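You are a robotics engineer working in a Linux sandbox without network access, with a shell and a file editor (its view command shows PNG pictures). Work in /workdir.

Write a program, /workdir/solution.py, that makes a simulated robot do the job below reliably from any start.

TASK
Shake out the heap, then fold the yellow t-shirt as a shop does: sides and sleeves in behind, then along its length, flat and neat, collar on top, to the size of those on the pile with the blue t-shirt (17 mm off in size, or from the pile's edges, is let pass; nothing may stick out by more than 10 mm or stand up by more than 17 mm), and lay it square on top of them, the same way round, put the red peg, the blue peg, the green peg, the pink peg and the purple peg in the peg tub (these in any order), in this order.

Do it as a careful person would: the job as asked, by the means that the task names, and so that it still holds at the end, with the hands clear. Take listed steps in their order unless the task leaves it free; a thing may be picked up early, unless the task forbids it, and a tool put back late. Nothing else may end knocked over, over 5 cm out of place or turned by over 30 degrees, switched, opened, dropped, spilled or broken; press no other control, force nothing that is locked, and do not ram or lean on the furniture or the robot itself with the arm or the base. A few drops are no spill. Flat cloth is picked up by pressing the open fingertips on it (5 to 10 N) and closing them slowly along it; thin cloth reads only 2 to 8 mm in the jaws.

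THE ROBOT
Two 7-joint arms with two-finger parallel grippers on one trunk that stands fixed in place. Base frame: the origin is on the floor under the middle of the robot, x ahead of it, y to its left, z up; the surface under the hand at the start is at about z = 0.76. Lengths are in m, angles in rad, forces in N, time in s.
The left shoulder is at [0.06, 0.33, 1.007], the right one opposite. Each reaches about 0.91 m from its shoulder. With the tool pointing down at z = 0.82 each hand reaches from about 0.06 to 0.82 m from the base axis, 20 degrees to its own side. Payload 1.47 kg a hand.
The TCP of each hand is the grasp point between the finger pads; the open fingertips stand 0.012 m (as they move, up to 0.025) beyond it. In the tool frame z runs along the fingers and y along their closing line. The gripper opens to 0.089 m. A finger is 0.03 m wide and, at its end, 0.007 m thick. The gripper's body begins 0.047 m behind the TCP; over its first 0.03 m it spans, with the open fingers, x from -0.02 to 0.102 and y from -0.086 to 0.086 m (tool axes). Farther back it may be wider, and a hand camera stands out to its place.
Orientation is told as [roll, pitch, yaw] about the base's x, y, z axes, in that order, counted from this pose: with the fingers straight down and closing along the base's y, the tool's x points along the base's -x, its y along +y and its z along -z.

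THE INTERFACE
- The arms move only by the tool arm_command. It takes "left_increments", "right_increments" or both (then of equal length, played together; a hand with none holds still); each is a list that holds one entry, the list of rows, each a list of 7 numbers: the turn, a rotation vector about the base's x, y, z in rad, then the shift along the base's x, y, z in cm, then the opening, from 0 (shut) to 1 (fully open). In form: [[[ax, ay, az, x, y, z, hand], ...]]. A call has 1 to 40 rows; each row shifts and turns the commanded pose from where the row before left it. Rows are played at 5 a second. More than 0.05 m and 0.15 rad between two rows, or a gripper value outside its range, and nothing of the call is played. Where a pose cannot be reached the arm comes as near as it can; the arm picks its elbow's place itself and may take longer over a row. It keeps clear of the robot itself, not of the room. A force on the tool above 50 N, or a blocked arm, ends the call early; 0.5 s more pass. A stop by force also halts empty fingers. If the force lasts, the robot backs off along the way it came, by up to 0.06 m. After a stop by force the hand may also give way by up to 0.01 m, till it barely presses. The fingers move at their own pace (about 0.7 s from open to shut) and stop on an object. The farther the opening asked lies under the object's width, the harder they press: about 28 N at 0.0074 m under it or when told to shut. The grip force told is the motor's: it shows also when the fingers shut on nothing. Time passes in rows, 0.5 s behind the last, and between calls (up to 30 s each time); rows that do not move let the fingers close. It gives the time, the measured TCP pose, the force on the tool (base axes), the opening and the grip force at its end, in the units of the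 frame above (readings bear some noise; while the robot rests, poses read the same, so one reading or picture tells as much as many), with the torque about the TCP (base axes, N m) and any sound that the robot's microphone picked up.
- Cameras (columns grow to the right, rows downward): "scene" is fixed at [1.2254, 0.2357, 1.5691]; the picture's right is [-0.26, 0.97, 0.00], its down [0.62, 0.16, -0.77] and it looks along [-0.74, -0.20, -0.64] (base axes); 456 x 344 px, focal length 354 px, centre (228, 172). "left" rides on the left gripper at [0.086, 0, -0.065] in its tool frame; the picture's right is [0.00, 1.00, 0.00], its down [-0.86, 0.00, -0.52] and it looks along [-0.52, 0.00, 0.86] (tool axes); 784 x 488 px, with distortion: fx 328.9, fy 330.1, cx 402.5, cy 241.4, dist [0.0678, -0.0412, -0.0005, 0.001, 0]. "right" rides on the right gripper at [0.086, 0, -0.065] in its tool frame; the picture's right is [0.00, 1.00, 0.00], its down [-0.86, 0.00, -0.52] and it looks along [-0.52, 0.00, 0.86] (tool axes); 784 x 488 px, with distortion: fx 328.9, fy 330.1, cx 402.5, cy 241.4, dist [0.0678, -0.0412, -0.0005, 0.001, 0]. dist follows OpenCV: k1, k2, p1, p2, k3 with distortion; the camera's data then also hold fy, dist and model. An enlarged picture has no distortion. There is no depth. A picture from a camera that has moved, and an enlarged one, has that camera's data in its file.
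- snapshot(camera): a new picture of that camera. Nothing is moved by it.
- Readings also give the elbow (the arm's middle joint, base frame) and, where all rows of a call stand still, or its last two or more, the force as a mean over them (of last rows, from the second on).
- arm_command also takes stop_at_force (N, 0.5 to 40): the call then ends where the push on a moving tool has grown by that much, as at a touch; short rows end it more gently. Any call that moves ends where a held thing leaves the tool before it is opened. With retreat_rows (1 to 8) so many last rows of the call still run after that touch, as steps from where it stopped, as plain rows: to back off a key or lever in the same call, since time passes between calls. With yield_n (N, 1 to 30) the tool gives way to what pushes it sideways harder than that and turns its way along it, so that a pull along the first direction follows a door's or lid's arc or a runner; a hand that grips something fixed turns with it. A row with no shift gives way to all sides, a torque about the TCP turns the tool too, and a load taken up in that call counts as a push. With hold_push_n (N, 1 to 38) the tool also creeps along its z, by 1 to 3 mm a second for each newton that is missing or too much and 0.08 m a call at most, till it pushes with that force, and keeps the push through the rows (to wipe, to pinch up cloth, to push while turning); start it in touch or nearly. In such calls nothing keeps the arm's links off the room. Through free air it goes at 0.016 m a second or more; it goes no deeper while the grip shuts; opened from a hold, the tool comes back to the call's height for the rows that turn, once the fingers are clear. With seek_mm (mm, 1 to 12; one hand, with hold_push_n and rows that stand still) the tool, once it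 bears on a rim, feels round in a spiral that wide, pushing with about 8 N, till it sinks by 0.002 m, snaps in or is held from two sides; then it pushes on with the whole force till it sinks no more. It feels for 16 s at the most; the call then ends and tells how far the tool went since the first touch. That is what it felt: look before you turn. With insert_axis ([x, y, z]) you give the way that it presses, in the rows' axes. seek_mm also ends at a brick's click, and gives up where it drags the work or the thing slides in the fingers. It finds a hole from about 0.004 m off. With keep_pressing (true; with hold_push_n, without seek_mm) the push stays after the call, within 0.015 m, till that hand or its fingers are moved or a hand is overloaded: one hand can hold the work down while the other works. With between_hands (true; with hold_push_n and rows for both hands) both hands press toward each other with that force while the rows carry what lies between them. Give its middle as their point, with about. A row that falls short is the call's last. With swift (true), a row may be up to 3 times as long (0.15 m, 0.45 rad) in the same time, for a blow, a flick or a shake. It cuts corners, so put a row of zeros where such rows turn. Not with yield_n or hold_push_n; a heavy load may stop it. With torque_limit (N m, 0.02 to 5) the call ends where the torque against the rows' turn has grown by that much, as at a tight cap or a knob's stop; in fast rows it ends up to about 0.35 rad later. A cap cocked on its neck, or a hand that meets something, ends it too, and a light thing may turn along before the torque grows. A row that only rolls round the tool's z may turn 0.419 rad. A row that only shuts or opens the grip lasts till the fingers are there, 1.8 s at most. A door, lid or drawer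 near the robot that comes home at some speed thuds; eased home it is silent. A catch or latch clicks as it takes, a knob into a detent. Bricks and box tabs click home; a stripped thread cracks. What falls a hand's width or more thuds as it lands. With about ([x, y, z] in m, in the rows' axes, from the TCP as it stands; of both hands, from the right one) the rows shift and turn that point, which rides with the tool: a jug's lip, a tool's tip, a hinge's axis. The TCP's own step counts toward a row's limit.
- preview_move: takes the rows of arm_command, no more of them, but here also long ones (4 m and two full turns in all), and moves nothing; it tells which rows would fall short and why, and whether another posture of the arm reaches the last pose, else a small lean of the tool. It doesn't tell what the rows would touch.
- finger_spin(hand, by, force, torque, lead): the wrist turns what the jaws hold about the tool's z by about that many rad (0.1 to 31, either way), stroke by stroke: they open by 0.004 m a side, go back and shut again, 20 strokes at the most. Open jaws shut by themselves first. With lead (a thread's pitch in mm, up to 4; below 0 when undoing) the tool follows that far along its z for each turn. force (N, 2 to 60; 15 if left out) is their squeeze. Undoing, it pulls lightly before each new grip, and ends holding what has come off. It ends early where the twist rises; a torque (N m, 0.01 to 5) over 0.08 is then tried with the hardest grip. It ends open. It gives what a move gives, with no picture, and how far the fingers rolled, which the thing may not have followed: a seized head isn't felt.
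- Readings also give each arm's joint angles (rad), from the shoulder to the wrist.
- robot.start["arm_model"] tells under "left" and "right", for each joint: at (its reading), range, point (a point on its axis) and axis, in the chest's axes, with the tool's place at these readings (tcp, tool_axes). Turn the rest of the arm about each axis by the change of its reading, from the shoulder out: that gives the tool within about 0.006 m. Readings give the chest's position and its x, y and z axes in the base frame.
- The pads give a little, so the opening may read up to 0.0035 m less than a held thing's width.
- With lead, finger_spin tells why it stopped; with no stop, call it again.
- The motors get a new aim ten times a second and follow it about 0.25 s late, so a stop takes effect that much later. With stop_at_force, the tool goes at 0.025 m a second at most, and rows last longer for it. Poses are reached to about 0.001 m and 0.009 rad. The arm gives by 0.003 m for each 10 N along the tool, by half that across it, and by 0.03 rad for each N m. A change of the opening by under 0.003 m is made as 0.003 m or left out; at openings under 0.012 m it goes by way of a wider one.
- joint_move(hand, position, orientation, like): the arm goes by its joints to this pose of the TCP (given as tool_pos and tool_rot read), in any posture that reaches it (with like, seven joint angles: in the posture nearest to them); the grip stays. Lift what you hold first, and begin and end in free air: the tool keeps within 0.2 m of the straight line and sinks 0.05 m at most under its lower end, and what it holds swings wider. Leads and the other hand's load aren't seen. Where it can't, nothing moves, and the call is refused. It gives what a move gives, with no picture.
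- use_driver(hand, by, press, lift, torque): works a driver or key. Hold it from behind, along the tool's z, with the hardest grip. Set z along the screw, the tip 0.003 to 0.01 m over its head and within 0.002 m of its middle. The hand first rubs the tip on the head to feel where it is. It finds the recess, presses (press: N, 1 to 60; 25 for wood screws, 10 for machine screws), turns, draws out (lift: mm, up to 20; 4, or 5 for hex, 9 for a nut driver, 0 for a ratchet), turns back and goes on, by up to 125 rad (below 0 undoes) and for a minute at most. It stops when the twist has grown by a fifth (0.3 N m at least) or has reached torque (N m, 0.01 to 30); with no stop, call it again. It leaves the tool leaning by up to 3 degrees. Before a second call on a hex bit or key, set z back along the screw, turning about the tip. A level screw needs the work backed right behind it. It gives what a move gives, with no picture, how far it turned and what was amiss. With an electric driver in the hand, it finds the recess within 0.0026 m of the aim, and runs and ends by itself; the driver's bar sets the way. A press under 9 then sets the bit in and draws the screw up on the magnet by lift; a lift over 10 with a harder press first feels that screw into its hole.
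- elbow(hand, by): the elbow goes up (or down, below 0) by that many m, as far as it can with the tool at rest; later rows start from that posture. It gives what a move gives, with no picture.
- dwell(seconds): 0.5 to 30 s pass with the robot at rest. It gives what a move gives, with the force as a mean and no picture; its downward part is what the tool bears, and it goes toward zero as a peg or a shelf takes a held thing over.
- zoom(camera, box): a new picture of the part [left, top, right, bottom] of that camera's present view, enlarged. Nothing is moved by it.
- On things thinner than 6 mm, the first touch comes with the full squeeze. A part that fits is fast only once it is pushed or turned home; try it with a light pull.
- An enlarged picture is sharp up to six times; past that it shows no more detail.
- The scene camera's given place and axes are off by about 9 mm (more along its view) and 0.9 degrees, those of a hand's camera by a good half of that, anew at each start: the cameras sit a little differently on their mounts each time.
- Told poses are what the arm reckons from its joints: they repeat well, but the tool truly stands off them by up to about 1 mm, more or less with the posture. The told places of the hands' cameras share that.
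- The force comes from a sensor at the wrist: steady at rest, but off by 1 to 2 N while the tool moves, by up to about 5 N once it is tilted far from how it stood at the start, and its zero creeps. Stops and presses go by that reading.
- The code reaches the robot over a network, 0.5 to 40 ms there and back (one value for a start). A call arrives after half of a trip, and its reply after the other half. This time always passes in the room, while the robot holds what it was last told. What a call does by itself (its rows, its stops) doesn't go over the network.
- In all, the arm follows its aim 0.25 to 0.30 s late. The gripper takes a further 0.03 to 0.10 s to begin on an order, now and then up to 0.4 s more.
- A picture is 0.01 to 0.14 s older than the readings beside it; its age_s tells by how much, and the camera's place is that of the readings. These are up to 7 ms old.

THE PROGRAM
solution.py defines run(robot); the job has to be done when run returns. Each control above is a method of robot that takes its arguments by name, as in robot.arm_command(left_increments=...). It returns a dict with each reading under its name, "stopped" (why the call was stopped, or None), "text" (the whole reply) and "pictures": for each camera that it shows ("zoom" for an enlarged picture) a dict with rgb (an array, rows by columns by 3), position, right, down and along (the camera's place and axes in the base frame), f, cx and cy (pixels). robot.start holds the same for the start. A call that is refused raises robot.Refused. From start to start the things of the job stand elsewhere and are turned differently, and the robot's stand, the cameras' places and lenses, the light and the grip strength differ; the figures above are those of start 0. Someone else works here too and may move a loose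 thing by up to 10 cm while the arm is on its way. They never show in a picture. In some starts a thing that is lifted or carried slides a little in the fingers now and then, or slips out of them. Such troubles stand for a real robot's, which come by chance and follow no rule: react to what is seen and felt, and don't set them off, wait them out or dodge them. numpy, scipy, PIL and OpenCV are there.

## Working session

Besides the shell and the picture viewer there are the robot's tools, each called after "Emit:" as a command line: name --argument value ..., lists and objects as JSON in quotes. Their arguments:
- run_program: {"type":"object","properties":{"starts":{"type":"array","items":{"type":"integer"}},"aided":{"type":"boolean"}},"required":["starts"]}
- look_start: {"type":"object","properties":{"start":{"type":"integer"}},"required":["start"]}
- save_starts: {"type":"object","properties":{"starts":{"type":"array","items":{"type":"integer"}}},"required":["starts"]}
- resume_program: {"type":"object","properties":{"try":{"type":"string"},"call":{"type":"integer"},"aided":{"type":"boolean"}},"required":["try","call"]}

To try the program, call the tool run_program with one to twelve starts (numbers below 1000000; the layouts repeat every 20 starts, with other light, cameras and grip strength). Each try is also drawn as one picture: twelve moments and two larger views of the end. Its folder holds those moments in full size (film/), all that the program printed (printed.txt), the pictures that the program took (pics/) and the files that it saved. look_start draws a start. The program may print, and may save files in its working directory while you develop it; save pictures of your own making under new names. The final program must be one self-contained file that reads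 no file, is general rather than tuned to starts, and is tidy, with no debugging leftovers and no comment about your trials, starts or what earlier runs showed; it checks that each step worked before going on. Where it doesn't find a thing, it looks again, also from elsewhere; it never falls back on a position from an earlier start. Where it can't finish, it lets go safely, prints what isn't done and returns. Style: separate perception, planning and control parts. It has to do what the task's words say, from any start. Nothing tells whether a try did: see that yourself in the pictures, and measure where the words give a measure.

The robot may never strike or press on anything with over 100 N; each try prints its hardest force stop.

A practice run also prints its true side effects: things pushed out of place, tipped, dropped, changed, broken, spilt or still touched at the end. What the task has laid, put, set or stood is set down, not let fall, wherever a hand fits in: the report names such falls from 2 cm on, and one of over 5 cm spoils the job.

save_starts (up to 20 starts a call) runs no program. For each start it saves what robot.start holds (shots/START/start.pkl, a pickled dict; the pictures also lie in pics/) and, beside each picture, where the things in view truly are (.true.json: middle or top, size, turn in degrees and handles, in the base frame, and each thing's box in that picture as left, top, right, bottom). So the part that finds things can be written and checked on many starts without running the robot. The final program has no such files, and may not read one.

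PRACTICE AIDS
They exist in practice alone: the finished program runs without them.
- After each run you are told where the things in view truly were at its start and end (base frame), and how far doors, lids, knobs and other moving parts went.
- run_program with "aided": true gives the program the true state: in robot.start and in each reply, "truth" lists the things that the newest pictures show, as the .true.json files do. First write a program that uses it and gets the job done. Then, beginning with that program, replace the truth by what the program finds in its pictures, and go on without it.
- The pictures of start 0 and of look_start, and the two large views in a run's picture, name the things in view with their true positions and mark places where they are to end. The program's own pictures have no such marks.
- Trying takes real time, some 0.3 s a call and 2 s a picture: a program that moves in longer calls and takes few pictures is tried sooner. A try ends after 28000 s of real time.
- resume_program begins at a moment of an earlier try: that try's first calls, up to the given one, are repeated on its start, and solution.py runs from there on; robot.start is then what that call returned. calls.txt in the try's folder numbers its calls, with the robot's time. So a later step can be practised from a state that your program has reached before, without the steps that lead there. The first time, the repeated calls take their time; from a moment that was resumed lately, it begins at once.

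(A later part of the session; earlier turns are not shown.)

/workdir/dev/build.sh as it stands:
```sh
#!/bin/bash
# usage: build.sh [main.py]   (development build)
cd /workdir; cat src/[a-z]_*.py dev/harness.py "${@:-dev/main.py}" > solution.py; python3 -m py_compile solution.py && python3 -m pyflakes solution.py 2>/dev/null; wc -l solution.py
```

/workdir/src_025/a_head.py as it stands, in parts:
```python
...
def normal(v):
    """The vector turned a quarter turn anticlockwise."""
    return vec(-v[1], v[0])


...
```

```bash
cd /workdir && cat runs/025_*/printed.txt | sort | uniq -c; bash dev/build.sh && ls -d runs/025_* | xargs -P2 -n1 python3 dev/replay.py 2>&1 | tail -14; for r in runs/025_*; do echo ${r: -3}; grep -h "faults\|MISFIT\|lying" $r/notes.txt | cut -c1-150; done; rm -f /tmp/a.png; python3 dev/stacks.py 025 > /dev/null; cp solution_025.py solution.py
```

```text
      1 Looking again, since the right hand missed the low end
1789 solution.py
222
#234 [632s r0]    lying [-0.0039  0.0041] [-0.0109  0.0094] 0 0.0009 True
#234 [632s r0]    faults L 0.0002 Wmax -0.0016 W -0.0141 sides [-0.0143  0.0002] out [0.0034 0.0091] [0.004  0.0025] up 0.008
#234 [632s r0] MISFIT 0.9117
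223
#149 [341s r0]    lying [0.0006 0.0026] [-0.005   0.0054] 0 0.0012 True
#149 [341s r0]    faults L 0.0032 Wmax 0.0004 W -0.0103 sides [-0.0083 -0.0021] out [0.0033 0.0074] [0.002 0.006] up 0.01
#149 [341s r0] MISFIT 0.744
224
#122 [260s r0]    lying [0.0002 0.0066] [-0.007  -0.0019] 0 0.001 True
#122 [260s r0]    faults L 0.0068 Wmax -0.009 W -0.0186 sides [-0.0102 -0.0085] out [0.0031 0.0066] [0.0019 0.0023] up 0.01
#122 [260s r0] MISFIT 1.0959
#214 [497s r0]    lying [-0.0029  0.007 ] [-0.0085 -0.0054] 0 0.001 True
#214 [497s r0]    faults L 0.0041 Wmax -0.014 W -0.0197 sides [-0.0113 -0.0085] out [0.0027 0.0031] [0.0045 0.0023] up 0.01
#214 [497s r0] MISFIT 1.1603
#349 [874s r0]    lying [0.0018 0.0084] [0.0147 0.0023] 0 0.0015 True
#349 [874s r0]    faults L 0.0102 Wmax 0.0169 W 0.0016 sides [ 0.0047 -0.003 ] out [0.01   0.0053] [0.0074 0.0043] up 0.008
#349 [874s r0] MISFIT 0.9982
#487 [1266s r0]    lying [-0.0029  0.0095] [-0.0005 -0.0037] 0 0.0011 True
#487 [1266s r0]    faults L 0.0066 Wmax -0.0042 W -0.0152 sides [-0.007  -0.0083] out [0.0065 0.0046] [0.0046 0.0013] up 0.008
#487 [1266s r0] MISFIT 0.8965
225
#120 [258s r0]    lying [0.0031 0.005 ] [0.0023 0.0036] 0 0.0015 True
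#120 [258s r0]    faults L 0.0081 Wmax 0.0059 W -0.0057 sides [-0.0016 -0.004 ] out [0.004  0.0076] [0.0056 0.0025] up 0.006
#120 [258s r0] MISFIT 0.761
226
#149 [333s r0]    lying [-0.0011  0.0057] [-0.0066 -0.001 ] 0 0.0011 True
#149 [333s r0]    faults L 0.0047 Wmax -0.0076 W -0.0176 sides [-0.0095 -0.0081] out [0.0029 0.0071] [0.0041 0.0043] up 0.008
#149 [333s r0] MISFIT 1.036
#292 [694s r0]    lying [0.0061 0.0117] [-0.0026  0.0037] 0 0.0011 True
#292 [694s r0]    faults L 0.0178 Wmax 0.0011 W -0.0054 sides [-0.0071  0.0016] out [0.0045 0.002 ] [0.0027 0.0036] up 0.004
#292 [694s r0] MISFIT 1.0492
#554 [1435s r0]    lying [0.0016 0.0112] [0.0114 0.0095] 0 0.0015 True
#554 [1435s r0]    faults L 0.0128 Wmax 0.0209 W 0.0039 sides [0.0024 0.0016] out [0.0091 0.0079] [0.0052 0.0102] up 0.008
#554 [1435s r0] MISFIT 1.2297
#719 [1869s r0]    lying [0.0002 0.0117] [-0.0032  0.0018] 0 0.0012 True
#719 [1869s r0]    faults L 0.0119 Wmax -0.0014 W -0.014 sides [-0.0089 -0.0051] out [0.0057 0.0069] [0.0019 0.0023] up 0.008
#719 [1869s r0] MISFIT 0.8244
227
#137 [295s r0]    lying [0.002  0.0052] [0.0044 0.011 ] 0 0.0016 True
#137 [295s r0]    faults L 0.0073 Wmax 0.0154 W 0.0019 sides [-0.0018  0.0038] out [0.0063 0.0072] [0.0076 0.0021] up 0.012
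#137 [295s r0] MISFIT 0.9064
228
#193 [462s r0]    lying [-0.0035  0.0044] [0.0107 0.0046] 0 0.001 True
#193 [462s r0]    faults L 0.0009 Wmax 0.0154 W 0.0005 sides [ 0.001  -0.0005] out [0.0097 0.0051] [0.0019 0.0075] up 0.008
#193 [462s r0] MISFIT 0.9732
#394 [1007s r0]    lying [0.0031 0.0007] [0.0058 0.0074] 0 0.0018 True
#394 [1007s r0]    faults L 0.0038 Wmax 0.0133 W -0.0007 sides [-0.0002 -0.0005] out [0.006  0.0079] [0.0038 0.0026] up 0.004
#394 [1007s r0] MISFIT 0.7944
229
#112 [222s r0]    lying [0.0042 0.0063] [0.0041 0.0048] 0 0.001 True
#112 [222s r0]    faults L 0.0105 Wmax 0.0089 W -0.0081 sides [-0.0042 -0.0039] out [0.0084 0.0086] [0.0157 0.0027] up 0.006
#112 [222s r0] MISFIT 1.5653
#223 [528s r0]    lying [0.0052 0.0056] [-0.0125  0.0053] 0 0.0015 True
#223 [528s r0]    faults L 0.0108 Wmax -0.0072 W -0.0184 sides [-0.0156 -0.0028] out [0.0031 0.0081] [0.0025 0.0115] up 0.008
#223 [528s r0] MISFIT 1.1458
#369 [904s r0]    lying [-0.0055  0.0098] [-0.0082 -0.0009] 0 0.0008 True
#369 [904s r0]    faults L 0.0043 Wmax -0.0091 W -0.0181 sides [-0.0118 -0.0063] out [0.0036 0.0054] [0.0017 0.0039] up 0.006
#369 [904s r0] MISFIT 1.0647
#471 [1184s r0]    lying [-0.0046  0.0083] [-0.0012 -0.0067] 0 0.0015 True
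#471 [1184s r0]    faults L 0.0037 Wmax -0.0079 W -0.0189 sides [-0.0064 -0.0124] out [0.0052 0.0057] [0.0028 0.0035] up 0.012
#471 [1184s r0] MISFIT 1.1089
#602 [1555s r0]    lying [-0.0026  0.0063] [-0.0013  0.0004] 0 0.0008 True
#602 [1555s r0]    faults L 0.0036 Wmax -0.0009 W -0.011 sides [-0.0046 -0.0064] out [0.0033 0.0068] [0.004  0.0025] up 0.01
#602 [1555s r0] MISFIT 0.68
231
#200 [499s r0]    lying [-0.0036  0.0072] [-0.0084 -0.0071] 0 0.0009 True
#200 [499s r0]    faults L 0.0037 Wmax -0.0155 W -0.0198 sides [-0.0105 -0.0093] out [0.0022 0.0022] [0.003  0.0023] up 0.012
#200 [499s r0] MISFIT 1.1669
#280 [698s r0]    lying [0.0039 0.0047] [-0.0119  0.008 ] 0 0.001 True
#280 [698s r0]    faults L 0.0086 Wmax -0.0039 W -0.0134 sides [-0.013  -0.0004] out [0.001  0.0084] [0.0017 0.0017] up 0.01
#280 [698s r0] MISFIT 0.8406
234
#173 [380s r0]    lying [-0.0064  0.0155] [-0.0108  0.0078] 0 0.0008 True
#173 [380s r0]    faults L 0.009 Wmax -0.003 W -0.0146 sides [-0.0129 -0.0017] out [0.0021 0.0095] [0.0019 0.0137] up 0.008
#173 [380s r0] MISFIT 1.3737
#394 [984s r0]    lying [-0.0006  0.0074] [-0.0024  0.0038] 0 0.0008 True
#394 [984s r0]    faults L 0.0067 Wmax 0.0014 W -0.0087 sides [-0.0051 -0.0035] out [0.0027 0.0074] [0.0037 0.0023] up 0.008
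#394 [984s r0] MISFIT 0.7371
235
#114 [229s r0]    lying [-0.0058  0.0139] [0.0086 0.0129] 0 0.0015 True
#114 [229s r0]    faults L 0.0081 Wmax 0.0215 W 0.0027 sides [-0.002   0.0047] out [0.0106 0.0082] [0.0017 0.0017] up 0.012
#114 [229s r0] MISFIT 1.2637
#210 [468s r0]    lying [-0.0056  0.0056] [0.0261 0.0013] 0 0.0018 True
#210 [468s r0]    faults L 0.0001 Wmax 0.0275 W 0.0092 sides [ 0.0143 -0.0051] out [0.0118 0.0064] [0.0037 0.009 ] up 0.006
#210 [468s r0] MISFIT 1.6152
#384 [940s r0]    lying [0.0078 0.0081] [0.0101 0.011 ] 0 0.0019 True
#384 [940s r0]    faults L 0.0159 Wmax 0.0212 W 0.0069 sides [0.0027 0.0041] out [0.0074 0.0069] [0.0036 0.0078] up 0.004
#384 [940s r0] MISFIT 1.2444
#731 [1890s r0]    lying [0.0037 0.0041] [0.01   0.0014] 0 0.0017 True
#731 [1890s r0]    faults L 0.0079 Wmax 0.0114 W 0.0009 sides [ 0.0037 -0.0029] out [0.0062 0.0043] [0.0086 0.0015] up 0.006
#731 [1890s r0] MISFIT 0.8644
238
#112 [232s r0]    lying [0.0024 0.0046] [0.0064 0.0008] 0 0.0011 True
#112 [232s r0]    faults L 0.007 Wmax 0.0072 W -0.0078 sides [-0.0022 -0.0055] out [0.0086 0.0064] [0.009  0.0021] up 0.01
#112 [232s r0] MISFIT 0.9024
```

View /tmp/a.png

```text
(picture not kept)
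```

```bash
cd /workdir && cat > /tmp/pol.py <<'P'
import glob,re,numpy as np
first,redo,ms=[],[],[]
for r in sorted(glob.glob('runs/02[45]_*')):
    ev=[(int(re.search(r'\[(\d+)s',l)[1]),float(l.split()[-1])) for l in open(r+'/notes.txt') if 'MISFIT' in l]
    first.append(ev[0][0]); redo+=list(np.diff([e[0] for e in ev])); ms+=[e[1] for e in ev] if '215' not in r else [0.93,1.05]
redo.append(1600); first,redo,ms=map(np.array,(first,redo,ms)); print(np.sort(redo),np.sort(ms).round(2))
rng=np.random.default_rng(0)
def sim(th,last,hard,mid,N=40000):
    out=[]
    for _ in range(N):
        t=rng.choice(first)*rng.lognormal(0,.15)
        while True:
            if t>hard+45: out.append((0,1,hard)); break
            m=rng.choice(ms)+rng.normal(0,.03)
            if m<np.interp(t,*th) or t>last: out.append((1/(1+np.exp((m-mid)/0.1)),0,t)); break
            t+=rng.choice(redo)*rng.lognormal(0,.15)
    o=np.array(out); return '%.3f timeout %.3f P(T>2000) %.3f mean %d'%(o[:,0].mean(),o[:,1].mean(),(o[:,2]>2000).mean(),o[:,2].mean())
now=((380,1045,1520),(.92,1,1.25))
for mid in (1.1,1.25):
    print('mid',mid)
    print(' now      ',sim(now,1615,1900,mid))
    print(' hard 2600',sim(now,1615,2600,mid))
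    print(' earlier  ',sim(((380,800,1250),(.95,1.05,1.25)),1615,1900,mid))
    print(' earlier, 2600',sim(((380,800,1250),(.95,1.05,1.25)),1615,2600,mid))
    print(' scaled 3000',sim(((600,1650,2400),(.92,1,1.25)),2550,3000,mid))
P
python3 /tmp/pol.py; python3 - <<'P'
import glob
for r in sorted(glob.glob('/workdir/runs/025_*')):
    seq=[]
    for l in open(r+'/notes.txt'):
        if ' TAKE ' in l: seq.append({'first':'1','second':'2','stack':'S','side':'s','hem':'h','corner':'c'}[l.split(' TAKE ')[1].split()[0]])
        elif ' HANG ' in l: seq.append(' '+l.split()[-1][0].upper())
        elif 'TROUBLE' in l: seq.append('!')
    print(r[-3:],''.join(seq))
P
```

```text
[ 199  237  239  242  252  280  306  361  371  376  377  386  392  432
  434  439  472  526  545  604  741  894  950 1600] [0.66 0.67 0.68 0.69 0.7  0.74 0.74 0.76 0.79 0.81 0.82 0.82 0.83 0.84
 0.86 0.86 0.86 0.87 0.9  0.9  0.91 0.91 0.93 0.97 1.   1.   1.01 1.04
 1.05 1.05 1.05 1.06 1.07 1.1  1.11 1.15 1.16 1.17 1.23 1.24 1.26 1.33
 1.34 1.37 1.53 1.57 1.62]
mid 1.1
 now       0.864 timeout 0.039 P(T>2000) 0.000 mean 796
 hard 2600 0.885 timeout 0.005 P(T>2000) 0.033 mean 808
 earlier   0.858 timeout 0.026 P(T>2000) 0.000 mean 719
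 earlier, 2600 0.873 timeout 0.003 P(T>2000) 0.021 mean 728
 scaled 3000 0.914 timeout 0.006 P(T>2000) 0.087 mean 887
mid 1.25
 now       0.929 timeout 0.038 P(T>2000) 0.000 mean 796
 hard 2600 0.957 timeout 0.005 P(T>2000) 0.032 mean 809
 earlier   0.937 timeout 0.025 P(T>2000) 0.000 mean 718
 earlier, 2600 0.955 timeout 0.002 P(T>2000) 0.022 mean 728
 scaled 3000 0.972 timeout 0.006 P(T>2000) 0.088 mean 886
222  Tcchsssshsss1s12S
223  Ts12ss12S
224  Tss12S Ocs12S Ocsss1s12S Occ Echs12S
225  Ths12S
226  Ts12ss12S O Ecs11112S Ocss12ss1s12ss1 Sss1s12S O E T E Tch12S
227  Thss12S
228  Tc Tc Shhs12S O Tchs1112sss12S
229  Tc12S Occ1s12S Oc T Sh1s12S Ocss12S Ocsss1s12S
231  Tc Tc Shsss12S Os12S
234  T E T Tc12S Ocssss Ss Scss112S
235  Ts12S Ohs12S O Ecs12ss1s12S Ocsssshss1sss12 Scc T Shsss12S
238  Ts12S
```

View /workdir/runs/025_start235/film.png

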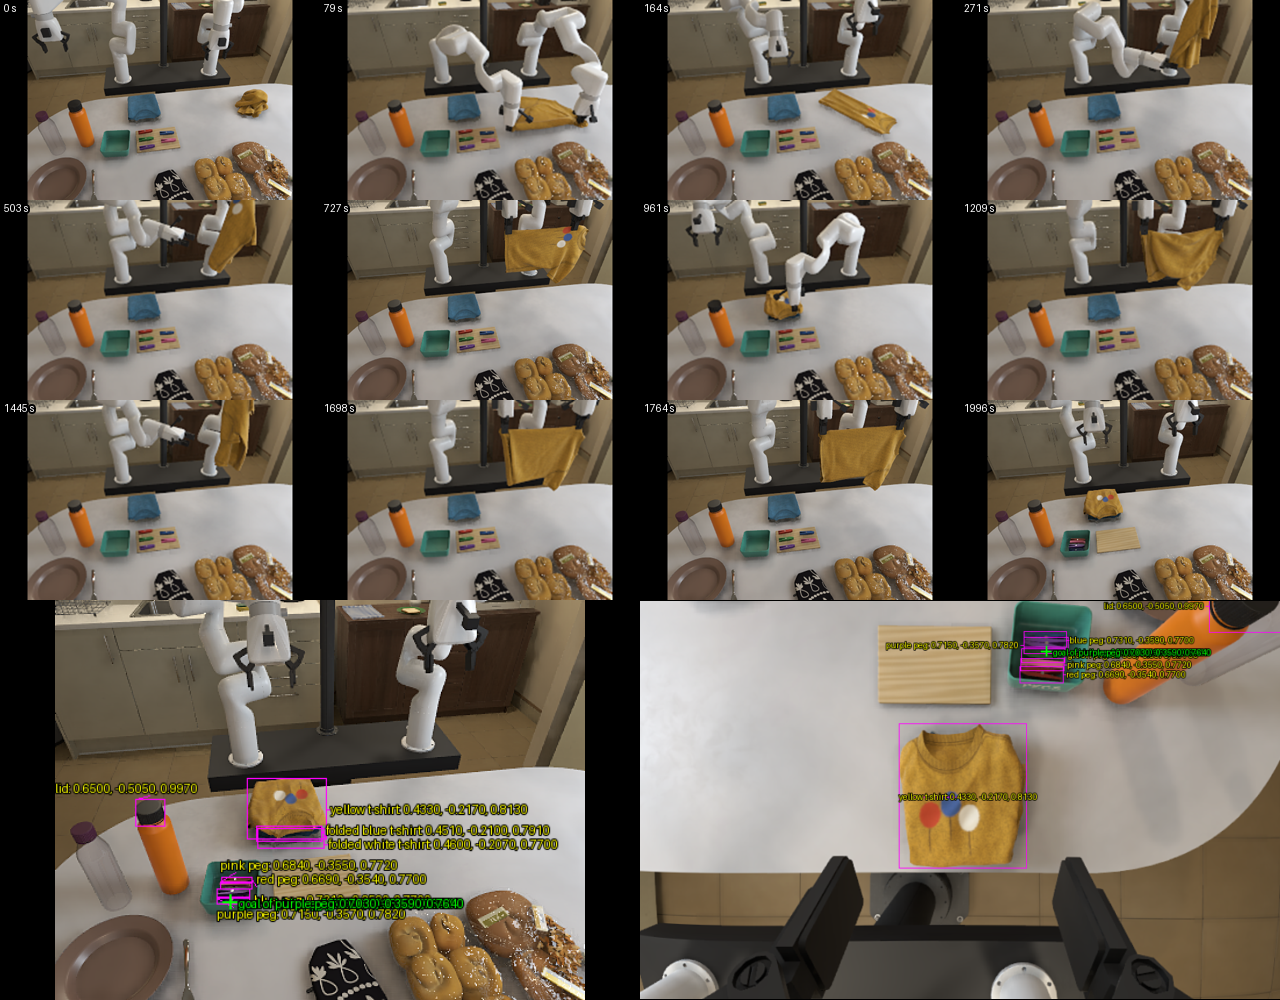

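```bash
cd /workdir && cmp solution.py runs/025_start222/solution.py && cmp solution.py solution_025.py && echo identical; python3 -m py_compile solution.py && echo compiles; grep -nE "note\(|open\(|pickle|truth|imwrite|\.save|import " solution.py; echo ---; grep -nE "^\s*#" solution.py; echo ---; grep -n "print(" solution.py
```

```text
identical
compiles
2:import itertools
3:from collections import namedtuple
5:import cv2
6:import numpy as np
7:from scipy import ndimage
8:from scipy.optimize import least_squares
9:from scipy.spatial.transform import Rotation
---
20:# The cut of the t-shirt, the bearing at which it is laid for folding, and the time given to it.
28:# What the task lets pass.
33:# The other things; hues are in degrees.
76:# ---------------------------------------------------------------- perception: cameras
192:# ---------------------------------------------------------------- perception: colours and shapes
254:# ---------------------------------------------------------------- perception: the table
274:# ---------------------------------------------------------------- perception: the t-shirt
480:# ---------------------------------------------------------------- perception: pile, pegs and tub
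554:# ---------------------------------------------------------------- perception: the t-shirt on the pile
599:# ---------------------------------------------------------------- planning: poses
600:# A pose is a vector: TCP (3), lean as a rotation vector (3), unwrapped yaw (1), finger gap (1).
806:# ---------------------------------------------------------------- planning: the t-shirt
976:# ---------------------------------------------------------------- planning: the pegs
994:# ---------------------------------------------------------------- control
1172:# ---------------------------------------------------------------- the job: looking round
1270:# ---------------------------------------------------------------- the job: the t-shirt
1362:    # -- shaking out
1486:    # -- holding a line of the shirt
1550:    # -- folding
1581:    # -- on the pile
1632:# ---------------------------------------------------------------- the job: the pegs
1716:# ---------------------------------------------------------------- the job as a whole
---
1095:            print(f'The {hand} arm keeps its posture: {refusal}')
1301:                print(f'Looking again, since {trouble}')
1464:                print(f'While setting the t-shirt down, {trouble}')
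1660:                print(f'Looking again, since {trouble}')
1713:            print(f'While setting the peg down, {trouble}')
1732:        print(f'Stopped, since {trouble}')
1734:        print('Not done: the t-shirt does not lie neatly folded on the pile')
1736:        print(f'Not done: the {name} peg is not in the tub')
```

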